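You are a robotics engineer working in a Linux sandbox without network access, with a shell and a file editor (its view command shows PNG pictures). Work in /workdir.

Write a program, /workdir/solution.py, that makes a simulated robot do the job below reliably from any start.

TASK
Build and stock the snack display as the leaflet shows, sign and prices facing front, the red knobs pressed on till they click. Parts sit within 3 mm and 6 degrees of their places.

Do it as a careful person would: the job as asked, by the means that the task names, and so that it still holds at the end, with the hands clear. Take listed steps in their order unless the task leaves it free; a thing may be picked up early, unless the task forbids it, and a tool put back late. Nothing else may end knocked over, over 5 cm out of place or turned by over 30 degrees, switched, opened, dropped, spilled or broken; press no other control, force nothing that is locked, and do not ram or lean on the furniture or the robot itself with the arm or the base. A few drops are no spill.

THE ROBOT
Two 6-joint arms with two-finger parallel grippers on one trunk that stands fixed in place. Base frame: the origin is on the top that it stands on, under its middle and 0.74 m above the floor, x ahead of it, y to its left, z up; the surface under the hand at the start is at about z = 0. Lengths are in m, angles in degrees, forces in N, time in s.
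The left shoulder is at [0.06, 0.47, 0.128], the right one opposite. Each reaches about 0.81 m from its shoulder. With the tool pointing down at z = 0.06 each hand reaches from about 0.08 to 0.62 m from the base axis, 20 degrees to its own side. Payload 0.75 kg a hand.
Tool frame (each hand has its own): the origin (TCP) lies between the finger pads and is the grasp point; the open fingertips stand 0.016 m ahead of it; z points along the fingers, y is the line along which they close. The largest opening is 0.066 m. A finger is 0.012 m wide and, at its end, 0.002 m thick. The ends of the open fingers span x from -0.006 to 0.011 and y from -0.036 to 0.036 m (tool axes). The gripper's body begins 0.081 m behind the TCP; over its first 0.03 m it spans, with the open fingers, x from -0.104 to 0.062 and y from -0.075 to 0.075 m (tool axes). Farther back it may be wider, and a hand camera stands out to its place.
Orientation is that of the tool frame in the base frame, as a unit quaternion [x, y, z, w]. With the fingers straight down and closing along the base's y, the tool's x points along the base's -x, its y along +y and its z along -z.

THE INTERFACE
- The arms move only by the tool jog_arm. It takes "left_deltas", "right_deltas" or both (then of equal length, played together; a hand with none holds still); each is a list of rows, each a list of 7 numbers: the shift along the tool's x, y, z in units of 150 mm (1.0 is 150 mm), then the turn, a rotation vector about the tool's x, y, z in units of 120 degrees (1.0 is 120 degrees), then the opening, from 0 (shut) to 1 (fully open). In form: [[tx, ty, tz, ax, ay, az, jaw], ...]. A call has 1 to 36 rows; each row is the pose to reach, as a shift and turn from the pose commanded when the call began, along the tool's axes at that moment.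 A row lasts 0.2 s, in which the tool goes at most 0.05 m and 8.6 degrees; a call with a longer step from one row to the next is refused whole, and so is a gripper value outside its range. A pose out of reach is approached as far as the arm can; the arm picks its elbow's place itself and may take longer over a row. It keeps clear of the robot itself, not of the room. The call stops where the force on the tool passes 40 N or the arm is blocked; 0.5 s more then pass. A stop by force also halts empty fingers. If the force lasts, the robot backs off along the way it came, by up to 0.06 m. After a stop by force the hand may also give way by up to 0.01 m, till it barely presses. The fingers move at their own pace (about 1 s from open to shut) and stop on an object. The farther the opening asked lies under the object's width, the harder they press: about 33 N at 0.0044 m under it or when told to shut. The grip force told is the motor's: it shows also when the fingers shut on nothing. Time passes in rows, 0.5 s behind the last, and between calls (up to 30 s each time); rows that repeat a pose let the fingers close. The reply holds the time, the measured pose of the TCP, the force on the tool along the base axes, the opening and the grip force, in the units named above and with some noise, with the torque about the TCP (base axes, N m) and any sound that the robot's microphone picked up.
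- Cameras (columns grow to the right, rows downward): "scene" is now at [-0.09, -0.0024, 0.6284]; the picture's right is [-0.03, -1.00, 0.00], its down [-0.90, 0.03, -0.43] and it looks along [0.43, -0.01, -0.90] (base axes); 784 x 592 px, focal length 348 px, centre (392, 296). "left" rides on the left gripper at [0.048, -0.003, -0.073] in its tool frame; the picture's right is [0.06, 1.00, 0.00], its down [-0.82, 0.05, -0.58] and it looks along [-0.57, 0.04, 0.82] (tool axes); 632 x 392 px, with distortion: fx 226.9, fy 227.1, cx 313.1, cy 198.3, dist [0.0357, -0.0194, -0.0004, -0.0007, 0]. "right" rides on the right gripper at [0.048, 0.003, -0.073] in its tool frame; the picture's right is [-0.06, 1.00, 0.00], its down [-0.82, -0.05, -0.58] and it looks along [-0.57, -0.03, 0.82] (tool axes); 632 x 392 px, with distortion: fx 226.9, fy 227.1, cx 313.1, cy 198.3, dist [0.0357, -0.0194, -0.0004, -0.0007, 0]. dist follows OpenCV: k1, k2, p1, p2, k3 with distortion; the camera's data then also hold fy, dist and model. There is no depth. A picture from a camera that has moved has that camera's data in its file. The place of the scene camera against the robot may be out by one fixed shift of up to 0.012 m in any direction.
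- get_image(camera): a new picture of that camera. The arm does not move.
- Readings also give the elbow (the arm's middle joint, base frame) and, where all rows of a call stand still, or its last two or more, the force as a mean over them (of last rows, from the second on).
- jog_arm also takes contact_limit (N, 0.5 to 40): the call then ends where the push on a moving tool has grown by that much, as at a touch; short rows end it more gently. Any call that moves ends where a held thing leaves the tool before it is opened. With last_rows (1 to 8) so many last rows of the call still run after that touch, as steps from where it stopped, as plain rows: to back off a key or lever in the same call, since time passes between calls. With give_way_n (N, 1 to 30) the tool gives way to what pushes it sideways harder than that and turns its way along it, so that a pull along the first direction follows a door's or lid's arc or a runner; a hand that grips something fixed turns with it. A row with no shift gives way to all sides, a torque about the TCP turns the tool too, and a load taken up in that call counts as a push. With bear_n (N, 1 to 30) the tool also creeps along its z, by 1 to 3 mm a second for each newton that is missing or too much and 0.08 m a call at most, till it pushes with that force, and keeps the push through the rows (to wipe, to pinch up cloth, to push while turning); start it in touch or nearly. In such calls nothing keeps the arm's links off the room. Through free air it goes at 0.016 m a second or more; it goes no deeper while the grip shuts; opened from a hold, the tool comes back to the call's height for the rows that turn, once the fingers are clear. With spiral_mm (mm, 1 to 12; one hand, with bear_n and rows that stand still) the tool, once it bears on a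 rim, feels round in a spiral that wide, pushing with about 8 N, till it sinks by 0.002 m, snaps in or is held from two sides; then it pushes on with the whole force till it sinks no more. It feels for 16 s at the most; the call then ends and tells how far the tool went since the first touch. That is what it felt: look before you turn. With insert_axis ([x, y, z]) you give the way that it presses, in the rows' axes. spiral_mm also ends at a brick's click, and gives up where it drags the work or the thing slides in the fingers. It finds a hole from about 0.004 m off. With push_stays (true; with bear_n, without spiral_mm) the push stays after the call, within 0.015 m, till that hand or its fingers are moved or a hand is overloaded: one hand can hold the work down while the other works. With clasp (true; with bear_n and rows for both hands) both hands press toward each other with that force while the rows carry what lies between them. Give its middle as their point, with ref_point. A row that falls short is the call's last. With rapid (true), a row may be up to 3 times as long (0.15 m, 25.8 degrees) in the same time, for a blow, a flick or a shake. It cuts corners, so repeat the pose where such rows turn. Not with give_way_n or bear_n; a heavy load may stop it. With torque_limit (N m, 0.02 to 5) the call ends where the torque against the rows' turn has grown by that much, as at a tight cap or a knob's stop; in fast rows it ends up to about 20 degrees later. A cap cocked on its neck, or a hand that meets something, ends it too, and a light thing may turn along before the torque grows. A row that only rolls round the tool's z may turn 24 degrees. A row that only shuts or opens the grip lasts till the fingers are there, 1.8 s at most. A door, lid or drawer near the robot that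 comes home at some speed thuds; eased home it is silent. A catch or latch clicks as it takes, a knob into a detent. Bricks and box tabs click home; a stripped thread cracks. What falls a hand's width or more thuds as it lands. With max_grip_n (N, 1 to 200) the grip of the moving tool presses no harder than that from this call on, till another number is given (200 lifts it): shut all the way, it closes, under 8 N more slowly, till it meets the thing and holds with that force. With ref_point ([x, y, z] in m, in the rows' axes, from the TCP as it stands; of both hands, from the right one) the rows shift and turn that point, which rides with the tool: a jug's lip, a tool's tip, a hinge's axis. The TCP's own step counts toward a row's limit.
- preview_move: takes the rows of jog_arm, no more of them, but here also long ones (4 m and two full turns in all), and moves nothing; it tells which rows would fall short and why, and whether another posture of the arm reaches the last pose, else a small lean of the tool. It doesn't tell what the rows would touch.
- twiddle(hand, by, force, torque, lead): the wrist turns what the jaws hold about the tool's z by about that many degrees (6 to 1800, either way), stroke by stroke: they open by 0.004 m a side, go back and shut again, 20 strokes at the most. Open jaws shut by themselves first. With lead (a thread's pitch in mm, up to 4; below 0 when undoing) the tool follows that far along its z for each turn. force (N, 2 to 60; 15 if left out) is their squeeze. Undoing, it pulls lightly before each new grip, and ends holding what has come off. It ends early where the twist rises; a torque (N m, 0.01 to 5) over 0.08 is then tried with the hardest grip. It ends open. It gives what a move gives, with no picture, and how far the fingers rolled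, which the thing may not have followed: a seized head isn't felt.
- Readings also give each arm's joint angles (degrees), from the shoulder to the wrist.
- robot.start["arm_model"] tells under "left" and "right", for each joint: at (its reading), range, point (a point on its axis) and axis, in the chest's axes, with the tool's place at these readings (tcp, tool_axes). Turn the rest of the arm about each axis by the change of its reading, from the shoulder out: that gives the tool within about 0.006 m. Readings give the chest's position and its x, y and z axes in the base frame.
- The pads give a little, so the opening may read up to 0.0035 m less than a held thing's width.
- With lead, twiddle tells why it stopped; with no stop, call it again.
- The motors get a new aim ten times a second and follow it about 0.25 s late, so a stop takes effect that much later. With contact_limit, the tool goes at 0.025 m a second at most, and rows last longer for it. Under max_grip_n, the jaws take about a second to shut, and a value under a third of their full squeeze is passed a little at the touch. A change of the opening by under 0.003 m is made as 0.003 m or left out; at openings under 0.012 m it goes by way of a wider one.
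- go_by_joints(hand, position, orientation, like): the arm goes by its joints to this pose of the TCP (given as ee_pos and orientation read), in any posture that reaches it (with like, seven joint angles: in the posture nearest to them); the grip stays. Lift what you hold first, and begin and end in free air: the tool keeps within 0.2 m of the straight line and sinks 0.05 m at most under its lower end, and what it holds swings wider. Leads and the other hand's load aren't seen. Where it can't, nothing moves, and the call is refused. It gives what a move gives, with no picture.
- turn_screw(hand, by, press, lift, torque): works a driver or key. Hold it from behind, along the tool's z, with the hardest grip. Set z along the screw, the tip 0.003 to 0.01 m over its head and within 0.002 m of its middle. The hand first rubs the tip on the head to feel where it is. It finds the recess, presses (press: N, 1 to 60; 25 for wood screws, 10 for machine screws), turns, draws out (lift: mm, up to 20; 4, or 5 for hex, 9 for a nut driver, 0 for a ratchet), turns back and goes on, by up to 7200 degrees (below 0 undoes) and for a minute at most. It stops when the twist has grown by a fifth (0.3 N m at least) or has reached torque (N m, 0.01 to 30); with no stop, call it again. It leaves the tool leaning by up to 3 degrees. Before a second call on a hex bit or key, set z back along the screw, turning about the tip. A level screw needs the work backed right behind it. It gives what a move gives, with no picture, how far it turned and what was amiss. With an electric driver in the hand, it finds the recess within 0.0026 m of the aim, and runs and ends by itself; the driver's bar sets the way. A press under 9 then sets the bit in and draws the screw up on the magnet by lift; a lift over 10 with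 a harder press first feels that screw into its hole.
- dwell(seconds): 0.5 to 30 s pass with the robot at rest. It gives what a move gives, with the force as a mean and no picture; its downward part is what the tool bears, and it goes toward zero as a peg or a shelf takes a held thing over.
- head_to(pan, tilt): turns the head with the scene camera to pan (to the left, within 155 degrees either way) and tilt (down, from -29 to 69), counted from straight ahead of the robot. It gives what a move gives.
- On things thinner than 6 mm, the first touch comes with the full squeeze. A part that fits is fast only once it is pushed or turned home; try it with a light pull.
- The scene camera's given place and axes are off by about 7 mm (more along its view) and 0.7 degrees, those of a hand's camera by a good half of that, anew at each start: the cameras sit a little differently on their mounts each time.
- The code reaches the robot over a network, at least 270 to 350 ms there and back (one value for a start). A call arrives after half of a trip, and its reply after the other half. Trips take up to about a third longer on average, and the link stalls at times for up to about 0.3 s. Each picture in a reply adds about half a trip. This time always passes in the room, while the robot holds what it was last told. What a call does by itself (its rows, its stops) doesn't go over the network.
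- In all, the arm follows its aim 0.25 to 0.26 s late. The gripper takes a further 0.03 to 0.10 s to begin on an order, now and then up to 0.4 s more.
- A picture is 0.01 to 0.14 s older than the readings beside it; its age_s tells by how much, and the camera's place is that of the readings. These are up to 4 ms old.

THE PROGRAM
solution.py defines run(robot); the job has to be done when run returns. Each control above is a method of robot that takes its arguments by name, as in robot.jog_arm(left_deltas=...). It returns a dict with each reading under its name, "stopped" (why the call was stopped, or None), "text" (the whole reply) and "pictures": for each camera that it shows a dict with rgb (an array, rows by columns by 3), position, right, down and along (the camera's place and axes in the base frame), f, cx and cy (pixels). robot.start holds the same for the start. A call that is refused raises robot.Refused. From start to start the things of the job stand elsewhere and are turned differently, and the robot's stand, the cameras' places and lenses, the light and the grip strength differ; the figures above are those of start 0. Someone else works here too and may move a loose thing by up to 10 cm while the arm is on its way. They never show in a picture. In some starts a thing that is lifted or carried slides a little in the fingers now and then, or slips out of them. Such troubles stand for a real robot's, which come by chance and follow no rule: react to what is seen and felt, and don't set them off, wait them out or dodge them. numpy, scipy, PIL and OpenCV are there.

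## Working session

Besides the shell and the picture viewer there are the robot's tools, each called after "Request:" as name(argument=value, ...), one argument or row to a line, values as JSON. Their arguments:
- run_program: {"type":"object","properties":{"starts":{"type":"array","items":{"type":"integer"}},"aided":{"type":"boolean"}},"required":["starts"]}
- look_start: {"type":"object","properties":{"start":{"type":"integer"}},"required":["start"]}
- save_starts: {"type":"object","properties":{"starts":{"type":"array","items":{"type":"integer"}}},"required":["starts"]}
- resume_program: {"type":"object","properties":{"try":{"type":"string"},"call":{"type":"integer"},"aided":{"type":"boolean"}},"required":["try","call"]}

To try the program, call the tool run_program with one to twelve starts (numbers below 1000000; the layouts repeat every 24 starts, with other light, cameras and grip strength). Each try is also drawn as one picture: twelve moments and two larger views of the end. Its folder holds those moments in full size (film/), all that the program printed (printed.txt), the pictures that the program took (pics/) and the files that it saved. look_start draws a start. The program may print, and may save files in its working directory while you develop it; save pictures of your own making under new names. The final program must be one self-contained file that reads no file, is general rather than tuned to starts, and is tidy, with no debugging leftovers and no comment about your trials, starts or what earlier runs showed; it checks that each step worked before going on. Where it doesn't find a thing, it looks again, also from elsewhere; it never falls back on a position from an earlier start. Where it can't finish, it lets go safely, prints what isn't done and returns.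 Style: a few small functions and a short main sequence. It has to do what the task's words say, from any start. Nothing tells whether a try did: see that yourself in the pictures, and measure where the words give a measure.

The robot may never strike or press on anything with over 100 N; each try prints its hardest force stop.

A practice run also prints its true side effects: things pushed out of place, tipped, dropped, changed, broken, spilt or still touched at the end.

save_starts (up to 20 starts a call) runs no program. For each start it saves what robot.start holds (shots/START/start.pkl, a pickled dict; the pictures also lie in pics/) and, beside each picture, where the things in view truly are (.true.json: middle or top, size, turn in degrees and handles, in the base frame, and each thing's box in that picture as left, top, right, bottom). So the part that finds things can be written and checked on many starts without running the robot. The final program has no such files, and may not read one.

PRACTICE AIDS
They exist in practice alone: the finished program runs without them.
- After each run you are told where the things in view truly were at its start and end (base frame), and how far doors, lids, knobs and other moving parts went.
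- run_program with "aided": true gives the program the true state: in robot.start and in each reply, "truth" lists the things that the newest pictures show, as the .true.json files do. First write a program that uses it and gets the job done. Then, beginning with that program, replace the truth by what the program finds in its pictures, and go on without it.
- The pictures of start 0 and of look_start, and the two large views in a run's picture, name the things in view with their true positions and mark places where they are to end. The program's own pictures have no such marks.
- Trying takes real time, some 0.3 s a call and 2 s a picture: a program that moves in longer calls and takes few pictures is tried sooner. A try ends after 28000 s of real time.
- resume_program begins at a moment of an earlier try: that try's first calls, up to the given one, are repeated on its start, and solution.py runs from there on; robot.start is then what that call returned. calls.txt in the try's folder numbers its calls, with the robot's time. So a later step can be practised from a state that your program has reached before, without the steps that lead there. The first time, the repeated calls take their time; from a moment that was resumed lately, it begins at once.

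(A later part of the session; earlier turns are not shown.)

```bash
cd /workdir && cat src/d_vision.py src/e_world.py
```

```text
# ---------------------------------------------------------------- pictures, and the fit of an outline to them

TABLE_RGB, TABLE_HUE = np.array([178, 130, 85], np.float32), 51
# Each colour as ramps (rises from, to; falls from, to) over hue in degrees, chroma and log brightness.
ANY = (-1e4, -1e3, 1e3, 1e4)
TINTS = {
    'pink': ((-60, -45, -10, 0), (0.25, 0.5, 1.4, 1.7), ANY),
    'red': ((-12, -4, 18, 30), (0.65, 1.0, 8, 9), ANY),
    'yellow': ((60, 68, 92, 100), (0.6, 0.9, 8, 9), ANY),
    'green': ((100, 112, 155, 170), (0.25, 0.45, 8, 9), ANY),
    'blue': ((180, 195, 245, 260), (0.1, 0.3, 8, 9), ANY),
    'white': (ANY, (-2, -1, 0.16, 0.26), (4.65, 4.95, 8, 9)),
    'black': (ANY, (-2, -1, 0.16, 0.28), (0, 1, 4.8, 5.1)),
    'dark': (ANY, ANY, (0, 1, 4.3, 4.7)),
    'tan': ((54, 60, 78, 88), (0.18, 0.3, 0.75, 1.0), (4.0, 4.4, 8, 9)),
    'table': ((28, 38, 54, 59), (0.2, 0.3, 0.65, 0.8), (3.9, 4.3, 8, 9)),
}


def ramp(values, a, b, c, d):
    return np.clip(np.minimum((values - a) / (b - a), (d - values) / (d - c)), 0, 1)


def hue_chroma_light(rgb):
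    log = np.log(rgb + 8)
    a, b = log[..., 0] - log[..., 1] - 0.02, log[..., 1] - log[..., 2] - 0.05
    return (np.arctan2(b, a) / DEG + 90) % 360 - 90, np.hypot(a, b), log.max(-1)


def wooden(rgb, around, leeway):
    hue, chroma, light = hue_chroma_light(rgb)
    return (abs(hue - around) < leeway) & (abs(chroma - 0.46) < 0.22) & (light > 4.3)


def table_hue(rgb):
    """The hue of the table near each pixel, which drifts with the light."""
    hue, around = hue_chroma_light(rgb)[0], TABLE_HUE
    for leeway in (13, 8, 7):
        wood = wooden(rgb, around, leeway).astype(np.float32)
        around = (cv2.GaussianBlur(wood * hue, (0, 0), 8) + 0.02 * TABLE_HUE) / (cv2.GaussianBlur(wood, (0, 0), 8) + 0.02)
    return around


def lookup(image, pixels):
    """Interpolates an image at a table of pixels."""
    pixels = pixels.astype(np.float32)
    return cv2.remap(image, pixels[..., 0], pixels[..., 1], cv2.INTER_LINEAR, borderMode=cv2.BORDER_REPLICATE)


def pose_of_picture(data):
    return pose(Rotation.from_matrix(np.array([data['right'], data['down'], data['along']]).T), data['position'])


class Picture:
    """An undistorted picture, balanced so that the table has its usual colour."""

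    def __init__(self, data, camera):
        self.camera, self.focal, self.centre = camera, data['f'], np.array([data['cx'], data['cy']])
        rgb = data['rgb']
        if 'dist' in data:
            lens, plain = (np.array([[self.focal, 0, data['cx']], [0, fy, data['cy']], [0, 0, 1]]) for fy in (data['fy'], self.focal))
            maps = cv2.initUndistortRectifyMap(lens, np.array(data['dist']), None, plain, rgb.shape[1::-1], cv2.CV_32FC1)
            rgb = cv2.remap(rgb, *maps, cv2.INTER_CUBIC, borderMode=cv2.BORDER_REPLICATE)
        rgb = cv2.GaussianBlur(rgb.astype(np.float32), (0, 0), 0.7)
        small = cv2.resize(rgb, None, fx=0.25, fy=0.25, interpolation=cv2.INTER_AREA)
        for leeway in (18, 9):
            wood = wooden(small * camera.gain, TABLE_HUE, leeway) & (small[..., 0] < 245)
            if wood.mean() > 0.12:
                camera.gain = TABLE_RGB / np.median(small[wood], 0)
        self.rgb, self.size = rgb * camera.gain, np.array(rgb.shape[1::-1])
        hue, chroma, light = hue_chroma_light(cv2.GaussianBlur(self.rgb, (0, 0), 0.7))
        drift = cv2.resize(table_hue(small * camera.gain), tuple(self.size)) - TABLE_HUE
        self.colours = hue - drift * (abs(hue - 60) < 30), chroma, light
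        ray = unit(TABLE_RGB)
        self.vivid = 2 * self.rgb - (self.rgb @ ray)[..., None] * ray
        self.covered, self.cache = np.zeros(rgb.shape[:2], np.uint8), {}

    def tint(self, colour):
        """How much each pixel looks like the colour."""
        if colour not in self.cache:
            self.cache[colour] = np.prod([ramp(v, *r) for v, r in zip(self.colours, TINTS[colour])], 0).astype(np.float32)
        return self.cache[colour]

    def softened(self, colour, scale):
        if (colour, scale) not in self.cache:
            self.cache[colour, scale] = cv2.GaussianBlur(np.dstack([self.vivid, self.tint(colour)]), (0, 0), 0.5 * scale)
        return self.cache[colour, scale]

    def project(self, points):
        return self.centre + self.focal * points[..., :2] / np.maximum(points[..., 2:], 0.01)

    def shows(self, pixels, border=5):
        inside = np.all((pixels > border) & (pixels < self.size - 1 - border), -1)
        column, row = np.moveaxis(np.where(inside[..., None], pixels, 0).round().astype(int), -1, 0)
        return inside & (self.covered[row, column] == 0)


def contrast(a, b):
    """Colour difference, as it would be in good light."""
    return norm(a - b) * 200 / (70 + (a + b).sum(-1) / 6)


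def behind(planes, eye, points, margin):
    """Which points a convex solid, grown by margin, hides from the eye."""
    slope = (points - eye) @ planes[:, :3].T + 1e-12
    share = (planes[:, 3] + margin - planes[:, :3] @ eye) / slope
    return np.where(slope < 0, share, 0).max(1).clip(0) < np.where(slope > 0, share, 1).min(1).clip(None, 1)


class Outline:
    """The points of a shape's edges that a picture can show, with their pixels and outward normals."""

    def __init__(self, picture, shape, M, screens=(), gap=3.0):
        eye = inv(M)[:3, 3]
        facing = (shape.normals * (eye - shape.points)[:, None]).sum(-1) > 0
        rim = facing[:, 0] != facing[:, 1]
        k = np.nonzero(rim | (facing.all(1) & shape.sharp))[0]
        seen = carry(M, shape.points[k])
        along = picture.project(seen + shape.steps[k] @ M[:3, :3].T) - picture.project(seen)
        walked = np.floor(np.cumsum(np.minimum(norm(along) / gap, 1)))
        keep = (np.diff(walked, prepend=0) > 0) & (seen[:, Z] > 0.02)
        k, seen, along = k[keep], seen[keep], along[keep]
        keep = np.ones(len(k), bool)
        for planes in shape.planes:
            keep &= ~behind(planes, eye, shape.points[k], -0.2 * MM)
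        self.whole = max(keep.sum(), 1)
        keep &= picture.shows(picture.project(seen))
        for planes, N, margin in screens:
            keep[keep] = ~behind(planes, N[:3, 3], carry(N, seen[keep]), margin)
        k, seen, along = k[keep], seen[keep], along[keep]
        self.points, self.pixels, self.outer = shape.points[k], picture.project(seen), rim[k] & shape.painted[k]
        across = unit(along)[:, ::-1] * [1, -1]
        outward = picture.project(seen + MM * shape.normals[k].sum(1) @ M[:3, :3].T) - self.pixels
        self.normals = across * np.where((across * outward).sum(1) < 0, -1, 1)[:, None]
        ray = np.c_[self.normals, -(self.normals * seen[:, :2]).sum(1) / seen[:, Z]] * picture.focal / seen[:, 2:] @ M[:3, :3]
        self.slopes = np.c_[ray, np.cross(self.points, ray)]
        if not shape.turns:
            self.slopes[:, 5] = 0

    def __len__(self):
        return len(self.points)


def agreement(picture, colour, outline, poses, scale):
    """For each pose, how well the outline lies on edges that have the part's colour inside."""
    pixels = picture.project(carry(poses, outline.points))
    inner, outer = (lookup(picture.softened(colour, scale), pixels + s * (scale + 0.4) * outline.normals) for s in (-1, 1))
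    edge = contrast(inner[..., :3], outer[..., :3])
    edge /= edge + 30
    marks = np.where(outline.outer, edge * (0.3 + 0.7 * inner[..., 3]) + 0.6 * (inner[..., 3] - outer[..., 3]), 0.8 * edge)
    return np.where(picture.shows(pixels, 2), marks, 0.25).mean(-1)


def search(picture, shape, colour, M, cov, screens, draws=500):
    """Narrows a cloud of poses, drawn from the doubt about M, down on the best agreement; returns the step from M."""
    values, vectors = np.linalg.eigh(cov)
    root = vectors * np.sqrt(values.clip(0))
    mean, spread = np.zeros(6), np.eye(6) * 2.0
    for _ in range(7):
        outline = Outline(picture, shape, M @ motion(root @ mean), screens, 4.0)
        if len(outline) < 8:
            break
        scatter = np.median(norm(outline.slopes @ root @ np.linalg.cholesky(spread)))
        if scatter < 0.6:
            break
        cloud = RANDOM.multivariate_normal(mean, spread, draws, method='cholesky')
        thickness = picture.focal * 2 * np.median(shape.blocks[:, 3:5].min(1)) / carry(M, shape.middle[None])[0, Z]
        scale = int(2 ** np.clip(np.round(np.log2(min(scatter / 2.5, thickness / 4))), 0, 3))
        marks = agreement(picture, colour, outline, M @ motion(cloud @ root.T), scale) - 0.004 * (cloud ** 2).sum(1)
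        best = cloud[np.argsort(-marks)[:draws // 25]]
        weights = np.linspace(1, 0.1, len(best)) ** 2
        mean = np.average(best, 0, weights)
        spread = 1.3 * np.cov(best.T, aweights=weights) + 0.06 * spread
    return root @ mean


def nearest_edges(picture, outline, reach):
    """How far along its normal each outline point finds an edge, and how clear that is."""
    offsets = np.arange(-reach - 1.5, reach + 1.6, 0.5)
    lines = outline.pixels[:, None] + offsets[:, None] * outline.normals[:, None]
    beside = (outline.normals[:, ::-1] * [1, -1])[:, None]
    profile = sum(lookup(picture.vivid, lines + k * beside) for k in (-1, 0, 1)) / 3
    rise = norm(profile[:, 4:] - profile[:, :-4])
    before, here, after = rise[:, :-2], rise[:, 1:-1], rise[:, 2:]
    strength = contrast(profile[:, 5:-1], profile[:, 1:-5]) * (here >= before) * (here > after)
    at = np.arange(len(outline)), (strength / (strength + 25) * np.exp(-0.5 * (offsets[3:-3] / (0.6 * reach)) ** 2)).argmax(1)
    between = (before[at] - after[at]) / (before[at] - 2 * here[at] + after[at] - 1e-6)
    return offsets[3:-3][at[1]] + 0.25 * between.clip(-1, 1), ((strength[at] - 5) / 15).clip(0, 1)


class Fit:
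    """The pose near M in which a shape's outline matches a picture, and what that tells beyond the prior."""

    NOISE, SWELL, FLOOR = 0.7, 0.3, doubt(0.12, 0.12, 0.08, 0.08)

    def __init__(self, picture, shape, colour, M, cov, screens=(), draws=500):
        self.step = search(picture, shape, colour, M, cov, screens, draws) if draws else np.zeros(6)
        self.quality = self.shown = self.count = 0
        for reach in (4, 3, 2, 2):
            self.outline = outline = Outline(picture, shape, M @ motion(self.step), screens)
            if len(outline) < 8:
                return
            weights = self.settle(outline, *nearest_edges(picture, outline, reach), reach, cov)
        self.pose = M @ motion(self.step)
        self.count, self.shown, self.edges = len(outline), len(outline) / outline.whole, weights.mean()
        inside = lookup(picture.tint(colour), (outline.pixels - 2 * outline.normals)[None])[0]
        self.paint = inside[outline.outer].mean() if outline.outer.any() else 0.5
        self.quality = self.edges * min(1, 0.3 + self.paint)
        self.surprise = self.step @ np.linalg.solve(cov + np.linalg.inv(self.information + 1e-3 * np.eye(6)), self.step)

    def settle(self, outline, distances, clarity, reach, cov):
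        """Robust least squares on the edges; all outer edges may swell together, as blur and glare make them."""
        slopes = np.c_[outline.slopes, outline.outer]
        aims = distances + outline.slopes @ self.step
        swell = 0.0
        for _ in range(5):
            weights = clarity / (1 + ((aims - slopes @ np.r_[self.step, swell]) / (0.45 * reach)) ** 2) ** 2
            H, b = (slopes.T * weights) @ slopes / self.NOISE ** 2, (slopes.T * weights) @ aims / self.NOISE ** 2
            H[6, 6] += self.SWELL ** -2
            information, pull = H[:6, :6] - np.outer(H[6, :6], H[6, :6]) / H[6, 6], b[:6] - H[6, :6] * b[6] / H[6, 6]
            self.step = cov @ np.linalg.solve(np.eye(6) + information @ cov, pull)
            swell = (b[6] - H[6, :6] @ self.step) / H[6, 6]
        damping = np.linalg.inv(np.eye(6) + information @ self.FLOOR)
        self.information, self.pull = damping @ information, damping @ pull
        return weights


# ---------------------------------------------------------------- the things in the room, and the survey that finds them

def balls(rows):
    return np.array(rows, float) * MM


PALM_BALLS = balls([(-2, y, -92, 21) for y in (-60, -36, -12, 12, 36, 60)] + [
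    (-14, 0, -113, 31), (20, 0, -97, 12), (34, 0, -85, 9), (52, 0, -82, 13), (-74, 0, -112, 29), (-98, 0, -112, 28),
    (-50, 0, -122, 22), (-5, 0, -155, 40), (0, 0, -200, 42)])
FINGER_BALLS = balls([(x, 1, 15, 1) for x in (1, 5, 9.5)] + [(x, 2.9, 8, 2.3) for x in (-1, 4.5, 10)]
                     + [(x, 5, 0, 3.5) for x in (-2.5, 4, 10.5)] + [(x, 7.5, -10, 5) for x in (-5, 3, 11)]
                     + [(x, 10.8, -22, 7) for x in (-7.5, 2, 11.5)] + [(x, 14, -35, 9.5) for x in (-11, 1, 12)]
                     + [(x, 18, z, 13) for x in (-16, 0, 15) for z in (-52, -68)])
BODY_BLOCKS = np.array([post(45, 0, 30), post(32, 0, 700)]
                       + [b for s in (-1, 1) for b in (post(105, 0, 25, 60, s * 470), post(70, 0, 165, 60, s * 470), block(160, 110, 0, 60, -70, s * 470))])
RESTING = {kind: [np.eye(4)] + [spin(axis, angle * DEG) for axis, angle in others] for kind, others in {
    'plinth': (), 'mast': [(X, 91)], 'header': [(X, 90)], 'knob': [(X, 105)], 'riser': [(X, 90)],
    'shelf': [(X, 90)], 'bag': [(X, 90), (Y, 90)], 'tag': [(X, 90), (Y, 90)]}.items()}


# Half the thickness, a printed and a bare patch (x and z, mm) of the front, and the mix of colours that the ink raises.
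PRINTS = {'tag': (7, (np.r_[-11:12:2], (18, 20, 22, 24)), (np.r_[-11:12:2], (7, 9, 11))),
          'header': (3, (np.r_[-44:45:4], (37, 40, 43, 46)), (np.r_[-80:-61:3, 62:81:3], (41, 44, 47)))}
INKS = {'yellow': (1, -1, 0), 'pink': (-1, 1, 0), 'green': (0, -1, 1), 'blue': (1, 0, -1)}
PALM = slice(len(PALM_BALLS))
FINGERS, LINKS = slice(PALM.stop, PALM.stop + 2 * len(FINGER_BALLS)), slice(-11, -2)


def finger_frames(width):
    return [shift(y=width / 2), np.diag([1.0, -1, 1, 1]) @ shift(y=width / 2)]


def arm_balls(side, q, width):
    """Middles and radii of balls that hold an arm; the palm's come first, then the fingers', then the links'."""
    frames = links(side, q)
    hand = np.vstack([PALM_BALLS[:, :3]] + [carry(T, FINGER_BALLS[:, :3]) for T in finger_frames(width)])
    forearm, upper = np.outer(np.linspace(0, 0.26, 7), [0, 0, 1]), np.outer([0.29, 0.22, 0.15, 0.08], [0, 0, 1])
    return (np.concatenate([carry(frames[-1], hand), carry(frames[2], forearm), carry(frames[1], upper)], -2),
            np.r_[PALM_BALLS[:, 3], FINGER_BALLS[:, 3], FINGER_BALLS[:, 3], np.full(11, 0.04)])


def lay(shape, T):
    """Shifts a turned shape so that it rests on the table, its middle over the origin."""
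    middle = carry(T, shape.middle[None])[0]
    return shift(-middle[X], -middle[Y], -carry(T, shape.corners)[:, Z].min()) @ T


class Camera(Frame):
    def __init__(self, belief, parent, local, cov):
        super().__init__(belief, parent, local, cov)
        self.nominal, self.gain = local, np.ones(3, np.float32)


class World:
    def __init__(self, joints, pictures):
        self.belief = belief = Filter()
        self.tools = {side: Tool(belief, side, joints[side]) for side in SIDES}
        self.widths = dict.fromkeys(SIDES, OPENING)
        self.cameras = {side: Camera(belief, tool, inv(tool.pose()) @ pose_of_picture(pictures[side]), doubt(3, 4, 0.4, 0.4))
                        for side, tool in self.tools.items()}
        self.cameras['scene'] = Camera(belief, None, pose_of_picture(pictures['scene']), doubt(8, 10, 0.7, 0.7))
        self.parts = [Part(belief, *entry) for entry in KIT]
        self.plinth, self.leaflet_foot = self.parts[0], None

    def known(self, but=()):
        return [part for part in self.parts if part.known and part not in but]

    def loose(self):
        return [part for part in self.known() if not part.parent]

    def picture(self, name, data):
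        camera = self.cameras[name]
        picture = Picture(data, camera)
        if camera.parent:
            camera.parent.move_to(inverse(name, pose_of_picture(data) @ inv(camera.nominal)))
        else:
            camera.local, camera.nominal = pose_of_picture(data) @ inv(camera.nominal) @ camera.local, pose_of_picture(data)
            self.cover_robot(picture)
        return picture

    def align_camera(self, picture):
        """Finds how a hand's camera sits on its mount, from the outline of the fingers."""
        tool = picture.camera.parent
        M, rows, cov = self.belief.relation(tool, picture.camera)
        fit = Fit(picture, fingers(self.widths[tool.side]), 'dark', M, cov + doubt(1.5, 1.5, 0.2, 0.2))
        if fit.count and fit.edges > 0.7:
            damping = np.linalg.inv(np.eye(6) + fit.information @ doubt(0.5, 0.5, 0.5, 0.5))
            self.belief.update(rows, damping @ fit.information, damping @ fit.pull)

    def cover_robot(self, picture):
        """Marks the pixels of the scene picture that the robot may fill."""
        M = inv(picture.camera.pose())
        for side, tool in self.tools.items():
            middles, radii = arm_balls(side, tool.q, self.widths[side])
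            for seen, radius in zip(carry(M, middles), radii):
                if seen[Z] > 0.1:
                    cv2.circle(picture.covered, picture.project(seen).astype(int), int(picture.focal * (radius + 0.012) / seen[Z]), 1, -1)
        for x, y, z, dx, dy, dz, radius in np.delete(BODY_BLOCKS, 1, 0):
            corners = faces_of(prism(rect(2 * dx, 2 * dy, x, y, radius) / MM, 0, 2 * dz / MM))[0].reshape(-1, 3)
            cv2.fillConvexPoly(picture.covered, cv2.convexHull(picture.project(carry(M, corners)).astype(np.int32)), 1)

    def screens(self, picture, part, reach=0.4):
        """The convex solids that may stand between the camera and a part."""
        C, found = picture.camera.pose(), []
        for other in self.known([part]):
            N = inv(other.pose()) @ C
            if norm(other.middle() - part.middle()) < reach:
                axes = np.vstack([np.eye(3), -np.eye(3)])
                found += [(np.c_[axes, axes @ b[:3] + np.tile(b[3:6], 2)], N, -0.4 * MM) for b in other.shape.blocks]
        tool = picture.camera.parent
        if tool:
            found += [(planes, picture.camera.local, 0.7 * MM) for planes in fingers(self.widths[tool.side], True).planes]
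        return found

    def fit(self, picture, part, draws=500):
        M, _, cov = self.belief.relation(part, picture.camera)
        return Fit(picture, part.shape, part.colour, M, cov, self.screens(picture, part), draws)

    def accept(self, picture, part, fit):
        self.belief.update(self.belief.relation(part, picture.camera)[1], fit.information, fit.pull)
        if part.kind in PRINTS and not part.parent and picture.camera.parent:
            part.print_votes += self.print_vote(picture, part)
            if part.print_votes < 0:
                part.print_votes *= -1
                part.turn(spin(Z, np.pi))

    def print_vote(self, picture, part):
        """Above 0 where the face in view, printed or bare, agrees with the believed front."""
        M, (y, *patches) = inv(picture.camera.pose()) @ part.pose(), PRINTS[part.kind]
        eye = inv(M)[:3, 3]
        front, squareness, inks = -np.sign(eye[Y]), abs(unit(eye - part.shape.middle)[Y]), []
        for xs, zs in patches:
            seen = carry(M, np.stack(np.meshgrid(xs, -front * y, zs), -1).reshape(-1, 3) * MM)
            shown = picture.shows(picture.project(seen))
            for planes, N, margin in self.screens(picture, part):
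                shown &= ~behind(planes, N[:3, 3], carry(N, seen), margin + 2 * MM)
            if shown.mean() < 0.6 or squareness < 0.25:
                return 0.0
            inks.append(np.log(lookup(picture.rgb, picture.project(seen[shown])[None])[0].mean(0) + 8) @ INKS[part.colour])
        return front * np.clip((inks[0] - inks[1] - 0.09) / 0.09, -1, 1) * min(0.16 * squareness / (eye @ eye), 1.5)

    def track(self, picture, subjects=()):
        """Fits the known parts in view; tells for each whether it is there, or leaves it out where the picture cannot tell."""
        views, verdicts = [], {}
        for part in self.known():
            outline = Outline(picture, part.shape, inv(picture.camera.pose()) @ part.pose(), self.screens(picture, part))
            if len(outline) > 15 and (part in subjects or len(outline) > 0.3 * outline.whole):
                views.append((len(outline) * (2 if part in subjects else 1), part))
        parts = [part for _, part in sorted(views, key=lambda view: -view[0])]
        parts = [part for k, part in enumerate(parts) if k < 8 or part in subjects or not picture.camera.parent]
        for part in parts + [part for part in parts if part in subjects]:
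            if not verdicts.get(part) and (verdict := self.confirm(picture, part)) is not None:
                verdicts[part] = verdict
        return verdicts

    def confirm(self, picture, part):
        """Takes in the fit of a part if it is there; None where the picture cannot tell."""
        fit = self.fit(picture, part)
        if fit.count and fit.edges > (0.42 if fit.paint > 0.25 or part.kind == 'plinth' else 0.58) and fit.surprise < 40:
            self.accept(picture, part, fit)
            return True
        return False if fit.count > 25 and fit.shown > 0.2 else None


def on_table(picture, pixels):
    C = picture.camera.pose()
    rays = np.c_[(pixels - picture.centre) / picture.focal, np.ones(len(pixels))] @ C[:3, :3].T
    return C[:3, 3] - rays * C[Z, 3] / rays[:, 2:]


def find_leaflet(world, picture):
    """The pixels of the two ends of the leaflet's foot: the near edge of the large white patch beyond the parts."""
    cell = 4 * MM
    grid = np.stack(np.meshgrid(np.arange(0.4, 1.0, cell), np.arange(-0.6, 0.6, cell), [0], indexing='ij'), -1)[:, :, 0]
    pixels = picture.project(carry(inv(picture.camera.pose()), grid))
    paper = picture.tint('white') + picture.tint('black')
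    erase(paper, picture, world.plinth)
    white = lookup(paper, pixels) * picture.shows(pixels) > 0.5
    white = cv2.morphologyEx(white.astype(np.uint8), cv2.MORPH_CLOSE, np.ones((3, 3)))
    _, labels, stats, _ = cv2.connectedComponentsWithStats(cv2.morphologyEx(white, cv2.MORPH_OPEN, np.ones((5, 5))))
    bright = [lookup(picture.tint('white'), pixels)[labels == k].sum() * (stats[k, 1] + stats[k, 3] > 0.45 / cell) for k in range(1, len(stats))]
    if not bright or max(bright) * cell ** 2 < 0.02:
        return None
    hull = cv2.convexHull(grid[labels == 1 + np.argmax(bright)][:, :2].astype(np.float32))[:, 0]
    a, b = min(zip(hull, np.roll(hull, -1, 0)), key=lambda ends: ends[1][Y] - ends[0][Y] + 2 * abs(ends[1][X] - ends[0][X]) + 2 * ends[0][X])
    ends = hull[abs((hull - a) @ (unit(b - a)[::-1] * [1, -1])) < 0.02]
    ends = a + np.outer(np.sort((ends - a) @ unit(b - a))[[0, -1]], unit(b - a))
    return picture.project(carry(inv(picture.camera.pose()), np.c_[ends, [0, 0]]))


def leaflet_block(world):
    """The pose and block that hold the leaning leaflet."""
    left, right = on_table(*world.leaflet_foot)
    T = shift(*(left + right) / 2) @ spin(Z, np.arctan2(*(right - left)[1::-1])) @ spin(X, -18 * DEG)
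    return T, block(norm(right - left) / MM + 30, 150, -5, 325, y=70)


def free_table(world, step):
    """A grid over the table top."""
    grid = np.stack(np.meshgrid(np.arange(-0.08, 0.72, step), np.arange(-0.62, 0.62, step), [0]), -1).reshape(-1, 3)
    if world.leaflet_foot:
        T, b = leaflet_block(world)
        local = carry(inv(T), grid)
        grid = grid[(abs(local[:, X]) > b[3] + 0.2 * local[:, Y]) | (local[:, Y] < -0.012)]
    return grid


def likely_poses(picture, evidence, shape, resting, grid, count):
    """The places and turns on the table in which the shape covers the most evidence."""
    M = inv(picture.camera.pose())
    samples = shape.points[RANDOM.choice(len(shape.points), 60)] * 0.85 + shape.middle * 0.15
    evidence = evidence - 0.8 * cv2.blur(evidence.clip(0), (int(1500 * np.ptp(shape.corners, axis=0)[Y]) + 15,) * 2)
    found = []
    for k, rest in enumerate(resting):
        rest = lay(shape, rest)
        middles = picture.project(carry(M, grid + carry(rest, shape.middle[None])))
        near = lookup(cv2.dilate(cv2.blur(evidence, (3, 3)), np.ones((9, 9))), middles[:len(middles) // 2 * 2].reshape(2, -1, 2)).ravel() > 0.2
        places = grid[:len(near)][near & picture.shows(middles[:len(near)])]
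        places = places[RANDOM.permutation(len(places))[:2500]]
        turns = [0] if not shape.turns and not k else np.arange(0, 360 if k or shape.turns == 1 else 180, 10) * DEG
        for T in spin(Z, turns) @ rest if len(places) else ():
            pixels = picture.project(carry(M, places[:, None] + carry(T, samples)))
            marks = (lookup(evidence, pixels) * picture.shows(pixels)).mean(1)
            found += [(marks[i], shift(*places[i]) @ T) for i in np.argsort(-marks)[:60]]
    chosen = []
    for mark, T in sorted(found, key=lambda entry: -entry[0]):
        if mark < 0.02 or len(chosen) == count:
            break
        if all(norm(carry(T, shape.middle[None]) - carry(U, shape.middle[None])) > 0.018 or norm(step_of(inv(U) @ T)[3:]) > 25 * DEG for U in chosen):
            chosen.append(T)
    return chosen


def erase(image, picture, part):
    for hull in part.shape.hulls:
        ring = cv2.convexHull(picture.project(carry(inv(picture.camera.pose()) @ part.pose(), hull)).round().astype(np.int32))
        cv2.fillConvexPoly(image, ring, 0)
        cv2.polylines(image, [ring], True, 0, 3)


def ground(world, points):
    """The height of the table or of the plinth under points."""
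    over = abs(carry(inv(world.plinth.pose()), points)[:, :2]) < world.plinth.shape.blocks[0, 3:5]
    return over.all(1) * world.plinth.known * PLATE * MM


def detect(world, picture, part, least=0.45):
    """Looks for a part anywhere on the table, among the pixels that no known part explains; a doubted one may have tipped over."""
    evidence = picture.tint(part.colour) - picture.tint('table')
    positive = evidence.clip(0)
    for other in world.known([part, world.plinth] if part.doubted else [part]):
        erase(positive, picture, other)
    evidence = positive + evidence.clip(None, 0)
    screens, C, fits = world.screens(picture, part, np.inf), picture.camera.pose(), []
    grid = free_table(world, 0.008 if part is world.plinth else 0.004)
    if part.known and not (part.doubted and picture.camera.parent):
        grid = grid[norm(grid - part.middle() * [1, 1, 0]) < 0.14]
    if part is not world.plinth:
        grid[:, Z] = ground(world, grid)
    for T in likely_poses(picture, evidence, part.shape, RESTING[part.kind][:None if part.doubted else 1], grid, 10 if part.doubted else 6):
        if part is world.plinth and part.known and T[:3, X] @ part.pose()[:3, X] < 0:
            T = T @ spin(Z, np.pi)
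        A = adjoint(inv(T) @ shift(*carry(T, part.shape.middle[None])[0]))
        fit = Fit(picture, part.shape, part.colour, inv(C) @ T, A @ doubt(4, 1.5, 0.4, 7) @ A.T, screens, 150)
        if fit.count and fit.outline.outer.any():
            fresh = lookup(positive, (fit.outline.pixels - 2 * fit.outline.normals)[None])[0][fit.outline.outer].mean()
            fits.append((fit.edges * min(1, 1.5 * fresh) * min(1, 0.4 + fit.shown), fit))
    mark, fit = max(fits, key=lambda entry: entry[0], default=(0, None))
    if mark < least:
        return False
    T = C @ fit.pose
    rest = min((lay(part.shape, R) for R in RESTING[part.kind]), key=lambda R: norm(R[Z, :3] - T[Z, :3]))
    turn, middle = T[:3, :3] @ rest[:3, :3].T, carry(T, part.shape.middle[None])
    height = 0 if part is world.plinth else ground(world, middle)[0]
    part.stand(shift(*middle[0, :2], height) @ spin(Z, np.arctan2(turn[Y, X], turn[X, X])) @ rest, 30, 20)
    world.accept(picture, part, retarget(fit, inv(C) @ part.pose()))
    return True


def retarget(fit, M):
    """States a fit's finding relative to another prior pose."""
    fit.pull = fit.pull - fit.information @ (fit.step - step_of(inv(M) @ fit.pose))
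    return fit
```

```bash
cd /workdir && cat src/f_plan.py
```

```text
# ---------------------------------------------------------------- planning: grips, places to regrip, and ways between them

LIFT, PICK_PLAY, PUT_PLAY, REGRIP = 35 * MM, 7 * MM, 2.5 * MM, 2.5
ALIKE = {kind: spin(Z, np.arange(0, 360, 360 if kind in PRINTS else 180 if shape.turns else 15) * DEG) for kind, shape in SHAPES.items()}


class Grip:
    """A pose of the tool on a part, with the fingers' opening there, and how far back they are clear of the part."""

    def __init__(self, kind, pose, width, cost):
        self.pose, self.width, self.cost = pose, width, cost
        points = carry(inv(pose), SHAPES[kind].points)
        between = abs(points[:, X] - 2 * MM) < 10 * MM - 0.3 * points[:, Z].clip(-0.06, 0)
        self.back = np.clip(26 * MM - points[between, Z].min(), 25 * MM, 60 * MM)
        self.sound = np.all(Room([(inv(pose), b) for b in SHAPES[kind].blocks]).gaps(PALM_BALLS[:, :3]) > PALM_BALLS[:, 3] + 4 * MM)


def hold(width, spots, ahead, headings, leans, cost=0.0, best=0):
    """Grips that pinch the spots (x, z) with the fingers' point ahead of the TCP; with a lean above 0 the camera is on top."""
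    return [(shift(x * MM, 0, z * MM) @ spin(Z, heading * DEG) @ spin(Y, np.pi + lean * DEG) @ shift(-2 * MM, 0, -ahead * MM),
             width * MM, cost + ((lean - best) / 50) ** 2) for x, z in spots for heading in headings for lean in leans]


def both(x, z):
    return [(-x, z), (x, z)]


LEANS, SLIGHT = range(-60, 61, 10), range(-30, 31, 10)
HOLDS = {
    'mast': hold(18, [(0, 75), (0, 100), (0, 130)], 0, [0], range(40, 91, 10), best=60)
            + hold(18, [(0, 130)], 0, [0], range(-70, -39, 10), 2, best=-50) + hold(12, [(0, 195)], 0, [0], LEANS, 8),
    'header': hold(6, [(0, 40)], 0, [0, 180], LEANS) + hold(6, both(35, 40), 0, [0, 180], LEANS, 0.3) + hold(6, both(65, 40), 0, [0, 180], LEANS, 1),
    'knob': hold(27, [(0, 18.5)], 3, [0], range(-60, 1, 10), best=-15) + hold(27, [(0, 18.5)], 3, [0], range(10, 61, 10), 1.5),
    'riser': hold(28, [(0, 30)], 3, [0], LEANS),
    'shelf': hold(40, [(0, 16)], 5, [0], LEANS) + hold(40, both(33, 16), 5, [0], LEANS, 0.3) + hold(40, both(66, 16), 5, [0], LEANS, 3)
             + hold(13, both(33, 20), 8, [90], SLIGHT, 1) + hold(27.5, both(106.25, 20), 8, [90], SLIGHT, 4),
    'bag': hold(52, [(0, 45)], 5, [90], LEANS) + hold(52, [(0, 68)], 8, [90], LEANS, 0.3) + hold(26, [(0, 33)], 5, [0], LEANS, 0.5)
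           + hold(3.3, [(0, 76.5)], 11, [0], range(-50, 51, 10), 2),
    'tag': hold(36, [(0, 25)], 8, [90, 270], LEANS) + hold(36, [(0, 27)], 11, [90, 270], range(-15, 16, 5), 1) + hold(14, [(0, 25)], 8, [0, 180], LEANS, 0.3),
}


def opening_for(width, play):
    return min(width + 2 * play, OPENING)


class Room:
    """The blocks that a moving arm has to keep clear of."""

    def __init__(self, placed):
        blocks = np.array([b for _, b in placed])
        self.frames = inv(np.array([T for T, _ in placed]) @ shift(*blocks[:, :3].T)).astype(np.float32)
        self.halves, self.radii = blocks[:, None, 3:6].astype(np.float32), blocks[:, 6:].astype(np.float32)

    @classmethod
    def of(cls, world, but=()):
        placed = [(np.eye(4), b) for b in BODY_BLOCKS] + [(part.pose(), b) for part in world.known(but) for b in part.shape.blocks]
        return cls(placed + [leaflet_block(world)] if world.leaflet_foot else placed)

    def distances(self, points, chosen):
        beyond = abs(carry(self.frames[chosen], points.astype(np.float32))) - self.halves[chosen]
        x, y, z = beyond[..., X] + self.radii[chosen], beyond[..., Y] + self.radii[chosen], beyond[..., Z]
        flat = np.hypot(x.clip(0), y.clip(0)) + np.minimum(np.maximum(x, y), 0) - self.radii[chosen]
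        return np.hypot(flat.clip(0), z.clip(0)) + np.minimum(np.maximum(flat, z), 0)

    def gaps(self, points):
        """How far each point is from the nearest block, as long as that is under 0.08 m."""
        flat = points.reshape(-1, 3)
        middle = flat.mean(0)
        near = self.distances(middle[None], slice(None))[:, 0] < norm(flat - middle).max() + 0.08
        return self.distances(flat, near).min(0, initial=1).reshape(points.shape[:-1])


def arm_gaps(room, side, q, width, floor=0.0):
    """The least gap of the palm and links, and that of the fingers."""
    middles, radii = arm_balls(side, q, width)
    gaps = [np.minimum(room.gaps(middles[..., k, :]), middles[..., k, Z] - floor) - radii[k] for k in (PALM, FINGERS, LINKS)]
    return np.minimum(gaps[0].min(-1), gaps[2].min(-1)), gaps[1].min(-1)


def widest_play(world, side, part, grip):
    """How far the fingers can open where they stand, and still back out freely."""
    room, q = Room.of(world, [part]), inverse(side, world.tools[side].pose() @ shift(z=-np.linspace(0, grip.back, 4)))
    plays = [play for play in np.arange(3, 9) * MM if arm_gaps(room, side, q, opening_for(grip.width, play))[1].min() > 1.5 * MM]
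    return max(plays, default=PUT_PLAY)


def strain(q):
    """Grows towards the ends of the joints' ranges, and has no end beyond them."""
    near = np.exp(-np.minimum(q - JOINT_LOW, JOINT_HIGH - q).clip(0) / (np.array([3, 5, 10, 10, 8, 10]) * DEG)).sum(-1)
    return np.where(within_limits(q), near, np.inf)


GRIPS = {kind: [grip for grip in (Grip(kind, *entry) for entry in entries) if grip.sound] for kind, entries in HOLDS.items()}


class Use:
    """How a hand takes or leaves a part at a place: with which grip, from which side of the part, and at what cost."""

    def __init__(self, side, grip, turn=None, cost=np.inf):
        self.side, self.grip, self.turn, self.cost = side, grip, turn, cost


def readings(world, side, T):
    tool = world.tools[side]
    return inverse(side, T) - tool.offsets(tool.q)


def rate(world, room, part, place, side, grip, rise=LIFT, play=PICK_PLAY):
    """The best way to use a grip at a place: free and easy on the joints, also on the ways back and up."""
    T = place @ ALIKE[part.kind] @ grip.pose
    stations = np.stack([T, T @ shift(z=-grip.back / 2), T @ shift(z=-grip.back), shift(z=rise / 2) @ T, shift(z=rise) @ T], 1)
    q = readings(world, side, stations)
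    costs = strain(q).max(1) + np.where(np.ptp(q, axis=1).max(1) < 60 * DEG, 0, np.inf)
    chosen = np.argsort(costs)[:np.isfinite(costs).sum()][:12]
    if not len(chosen):
        return Use(side, grip)
    palm, tips = (gaps.min(1) for gaps in arm_gaps(room, side, inverse(side, stations[chosen]), opening_for(grip.width, play)))
    costs = np.where((palm > 3 * MM) & (tips > 0), costs[chosen] + 3 * np.exp(-abs(palm) / (10 * MM)) + 3 * np.exp(-abs(tips) / (2 * MM)), np.inf)
    return Use(side, grip, ALIKE[part.kind][chosen[costs.argmin()]], costs.min())


# The half sizes of what enters (mm), how far the part is tipped about y and x as it does, and how far it keeps off the wall (mm; below 0 over a pin).
ROUND = [(1, 0), (0.7, 0.7), (0, 1)]
TIPS = {'mast': (12, 12, 12 * np.array(ROUND), 1.5), 'header': (6, 6, [(0, 17)], -1.4), 'knob': (6, 6, 16 * np.array(ROUND), -1.5),
        'riser': (3, 3, 10 * np.array(ROUND), -0.5), 'shelf': (3, 3, [(0, 9)], -0.5), 'bag': (26, 13, [(5, 11)], 1.8), 'tag': (18, 7, [(7, 15)], 1.5)}
HEIGHTS = np.array([9, 4.5, 2, -1, -3.5, -6, -9])


def entry(kind, x, y):
    """A way into a seat, as poses over its mouth: the lowest point dips in beside the wall, leans on it, and the part rights itself."""
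    half_x, half_y, _, margin = TIPS[kind]
    boxy = kind in ('bag', 'tag')
    tip = np.interp(HEIGHTS, [-9, 4.5, 9], [0, 1.5, 1.7]) * DEG
    aside = margin * np.interp(HEIGHTS, [-9, -4, 0, 4.5, 9], [0, 0.8, -1, -2.5, -2.5])[:, None] * (np.sign if boxy else unit)(np.array([x, y]))
    drop = tip * norm(np.array([half_x * x, half_y * y])) * (1.4 if boxy else 1)
    return shift(*aside.T * MM, (HEIGHTS + drop + (kind == 'knob') * (HEIGHTS > -5) * 2) * MM) @ motion(np.outer(tip, [0, 0, 0, -y, x, 0]))


def best_entry(world, side, part, width, place):
    """The entry that is easy on the joints, turns none of them back, and keeps clear; place gives the hand's poses for it."""
    room, rated = Room.of(world, [part]), []
    top = part.shape.outline[part.shape.outline[:, Z] > 20 * MM]
    for (x, y), s, t, scale in itertools.product(TIPS[part.kind][2], (-1, 1), (-1, 1), (1, 0.6, 0.2)):
        way = entry(part.kind, s * x * scale, t * y * scale)
        poses = place(way)
        q = readings(world, side, poses)
        if within_limits(q).all():
            palm, tips = arm_gaps(room, side, inverse(side, poses), width)
            near = min(tips.min(), room.gaps(carry(poses[:3] @ part.local, top)).min() if part.kind != 'header' else 1)
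            steps = np.diff(q[:5], axis=0)
            wavering = Arm.SLACK / DEG @ np.exp(-(steps * np.sign(steps.sum(0))).min(0).clip(0) / (0.2 * DEG))
            rated.append((strain(q).max() + 3 * np.exp(-palm.min() / (10 * MM)) + 3 * np.exp(-near / (2 * MM)) + wavering - 3 * scale, way))
    if not rated:
        raise Trouble(f'the {side} arm cannot tip the {part} into its place')
    return min(rated, key=lambda option: option[0])[1]


class Move:
    """One hand takes the part, and leaves it at its seat or at a spot on the table."""

    def __init__(self, cost, take, leave, spot=None):
        self.cost, self.side, self.grip, self.pick_turn, self.put_turn, self.spot = cost, take.side, take.grip, take.turn, leave.turn, spot


def cheapest(options):
    return min(options, key=lambda option: option.cost)


def plan_move(world, part, goal, rise):
    """The next move that gets a part to its goal, by way of a free spot on the table if no one grip suits both ends."""
    room, choices = Room.of(world, [part]), list(itertools.product(SIDES, GRIPS[part.kind]))
    takes = [rate(world, room, part, part.pose(), *choice) for choice in choices]
    leaves = [rate(world, room, part, goal, *choice, rise, PUT_PLAY) for choice in choices]
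    for take, leave in zip(takes, leaves):
        take.cost, leave.cost = take.cost + 0.3 * take.grip.cost, 2 * leave.cost + 0.7 * leave.grip.cost
    if np.isinf(cheapest(leaves).cost):
        raise Trouble(f'no hand can bring the {part} to its place')
    if np.isinf(cheapest(takes).cost):
        raise Trouble(f'no hand can take the {part}')
    best = cheapest(Move(take.cost + leave.cost, take, leave) for take, leave in zip(takes, leaves))
    for _ in range(4):
        if best.cost > cheapest(takes).cost + cheapest(leaves).cost + REGRIP + 1.5:
            best = cheapest([best] + regrips(world, room, part, takes, leaves))
        if best.cost < FAR_FETCHED:
            break
    if np.isinf(best.cost):
        raise Trouble(f'there is no room to grip the {part} anew')
    return best


FAR_FETCHED = 50


def regrips(world, room, part, takes, leaves):
    """Moves to free spots, each with the cost of going on from there; a spot that leads no further is a last resort."""
    spots, ends = free_spots(world, room, part), []
    for uses in (takes, leaves):
        uses = [use for use in uses if np.isfinite(use.cost)]
        places = spots[:, None] @ ALIKE[part.kind][::1 + len(ALIKE[part.kind]) // 8]
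        ends.append((uses, np.array([use.cost + strain(readings(world, use.side, places @ use.grip.pose)).min(1) for use in uses])))
    detour = FAR_FETCHED + 20 * norm(spots[:, :3, 3] - world.plinth.middle())
    hopes = ends[0][1].min(0) + np.minimum(ends[1][1].min(0), detour) + RANDOM.exponential(0.5, len(spots))
    moves = []
    for k in np.argsort(hopes)[:min(14, np.isfinite(hopes).sum())]:
        best = []
        for uses, costs in ends:
            rated = [(uses[i], rate(world, room, part, spots[k], uses[i].side, uses[i].grip)) for i in np.argsort(costs[:, k] + RANDOM.random(len(uses)))[:7]]
            best.append(min(((far.cost + here.cost, far, here) for far, here in rated), key=lambda entry: entry[0]))
        moves.append(Move(best[0][0] + REGRIP + min(best[1][0], detour[k]), *best[0][1:], spots[k]))
    return moves


def plan_rest(world, part, side, grip):
    """A move that leaves a held part upright on the table."""
    room = Room.of(world, [part])
    spots = free_spots(world, room, part)
    costs = strain(readings(world, side, spots[:, None] @ ALIKE[part.kind] @ grip.pose)).min(1) + RANDOM.random(len(spots))
    uses = [(rate(world, room, part, spots[k], side, grip), spots[k]) for k in np.argsort(costs)[:25]]
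    move = cheapest(Move(use.cost, use, use, spot) for use, spot in uses)
    if np.isinf(move.cost):
        raise Trouble(f'there is no room to put the {part} down')
    return move


def free_spots(world, room, part, count=400):
    """Upright poses of the part on the table with free room around it, drawn mostly from where both arms reach."""
    grid = free_table(world, 0.01)
    grid = grid[(grid[:, X] > 0.05) & (grid[:, X] < 0.6) & (abs(grid[:, Y]) < 0.44)]
    grid = grid[np.argsort(abs(grid[:, Y]) - RANDOM.gumbel(0, 0.1, len(grid)))[:4 * count]]
    spots = shift(*grid.T) @ spin(Z, RANDOM.uniform(0, 2 * np.pi, len(grid)))
    foot = part.shape.outline[part.shape.outline[:, Z] < 8 * MM][::2]
    return spots[room.gaps(carry(spots, foot)).min(1) > 15 * MM][:count]


def viewpoints(world, side, target, count, toward=None):
    """Easy, free poses of the hand, well apart, from which its camera sees a point ahead of the fingers."""
    turns = spin(Z, RANDOM.uniform(0, 2 * np.pi, 600)) @ spin(Y, np.pi + RANDOM.uniform(-50, 40, 600) * DEG)
    T = shift(*target) @ turns @ shift(x=-0.005, z=-RANDOM.uniform(0.12, 0.25, 600))
    q = inverse(side, T)
    T, q = T[strain(q) < 0.7], q[strain(q) < 0.7]
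    clear = np.minimum(*arm_gaps(Room.of(world), side, q, OPENING, 0.075)) > 45 * MM if len(q) else []
    T, q, chosen = T[clear], q[clear], []
    costs = strain(q) + 0.2 * norm(q - world.tools[side].q) + 3 * norm(T[:, :3, 3] - target) + 2 * (1 + T[:, Z, Z])
    if toward is not None:
        costs += 4 * np.maximum(0, 0.65 - abs(unit((T @ world.cameras[side].local)[:, :3, 3] - target) @ toward))
    for _ in range(min(count, len(q))):
        chosen.append(costs.argmin())
        costs = costs + 3 * np.exp(-norm(q - q[chosen[-1]]) / (45 * DEG))
    return T[chosen]


class Route:
    """Finds a way through the joints' space that keeps the arm and its load clear of everything."""

    MARGIN = 25 * MM

    def __init__(self, world, side, width, load=None, floor=0.075):
        self.side, self.width, self.floor, self.room = side, width, floor, Room.of(world, [load])
        self.cargo = carry(load.local, load.shape.outline) if load else None

    def gaps(self, q):
        gaps = np.minimum(*arm_gaps(self.room, self.side, q, self.width, self.floor))
        if self.cargo is not None:
            points = carry(forward(self.side, q), self.cargo)
            gaps = np.minimum(gaps, np.minimum(self.room.gaps(points), points[..., Z] - self.floor + 0.03).min(-1))
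        return gaps

    def free(self, a, b):
        q = np.linspace(a, b, 2 + int(abs((b - a) * [1, 1, 0.9, 0.5, 0.5, 0.3]).sum() / (2.2 * DEG)))
        for some in (q[len(q) // 2:][:1], *np.array_split(q, 1 + len(q) // 12)):
            tips = forward(self.side, some)[:, :3, 3]
            needed = np.min([gap + 0.25 * norm(tips - end) - 0.002 for end, gap in self.ends], 0).clip(None, self.MARGIN)
            if np.any(self.gaps(some) < needed):
                return False
        return True

    def way_out(self, q, direction):
        """The straight way from a posture, along a direction, till the hand is well clear."""
        path = inverse(self.side, shift(*np.outer(np.arange(0, 0.14, 0.01), direction).T) @ forward(self.side, q))
        path = path[:np.argmin(np.r_[True, within_limits(path[1:]) & (abs(np.diff(path, axis=0)).max(1) < 12 * DEG), False])]
        gaps = self.gaps(path).clip(None, 0.8 * self.MARGIN)
        gaps = gaps[:np.argmax(np.r_[gaps < min(gaps[0], 4 * MM) - 2 * MM, True])]
        return list(path[:1 + np.argmax(gaps > gaps.max() - 2 * MM)])

    def detour(self, start, goal):
        """A random posture near the way from start to goal, mostly higher and drawn in."""
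        while True:
            share = RANDOM.choice([0, 1, RANDOM.random()])
            q = start + share * (goal - start)
            if RANDOM.random() < 0.5:
                q = inverse(self.side, shift(*RANDOM.normal([0, 0.02 * SIDES[self.side], 0.07], 0.05)) @ forward(self.side, q))
            else:
                q = q + RANDOM.normal([0, -14, 0, 0, 0, 0], [10, 12, 15, 15, 15, 15]) * DEG
            if within_limits(q):
                return q

    def between(self, start, goal):
        """Grows a tree from each end till they meet, and returns the waypoints after start."""
        self.ends = [(forward(self.side, q)[:3, 3], self.gaps(q[None])[0]) for q in (start, goal)]
        if self.free(start, goal):
            return [goal]
        trees, found = ([[start]], [[goal]]), []
        for attempt in range(400):
            q = self.detour(start, goal)
            joined = []
            for tree in trees:
                nearest = sorted(tree, key=lambda branch: length(branch + [q]) + norm(branch[-1] - q))[:3]
                joined.append(next((branch for branch in nearest if self.free(branch[-1], q)), None))
                tree += [joined[-1] + [q]] if joined[-1] else []
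            if all(joined):
                found.append(joined[0] + [q] + joined[1][::-1])
            if len(found) > 2 or (found and attempt > 40):
                return min(found, key=length)[1:]
        raise Trouble(f'the {self.side} arm finds no free way')


def length(path):
    return norm(np.diff(path, axis=0)).sum()
```

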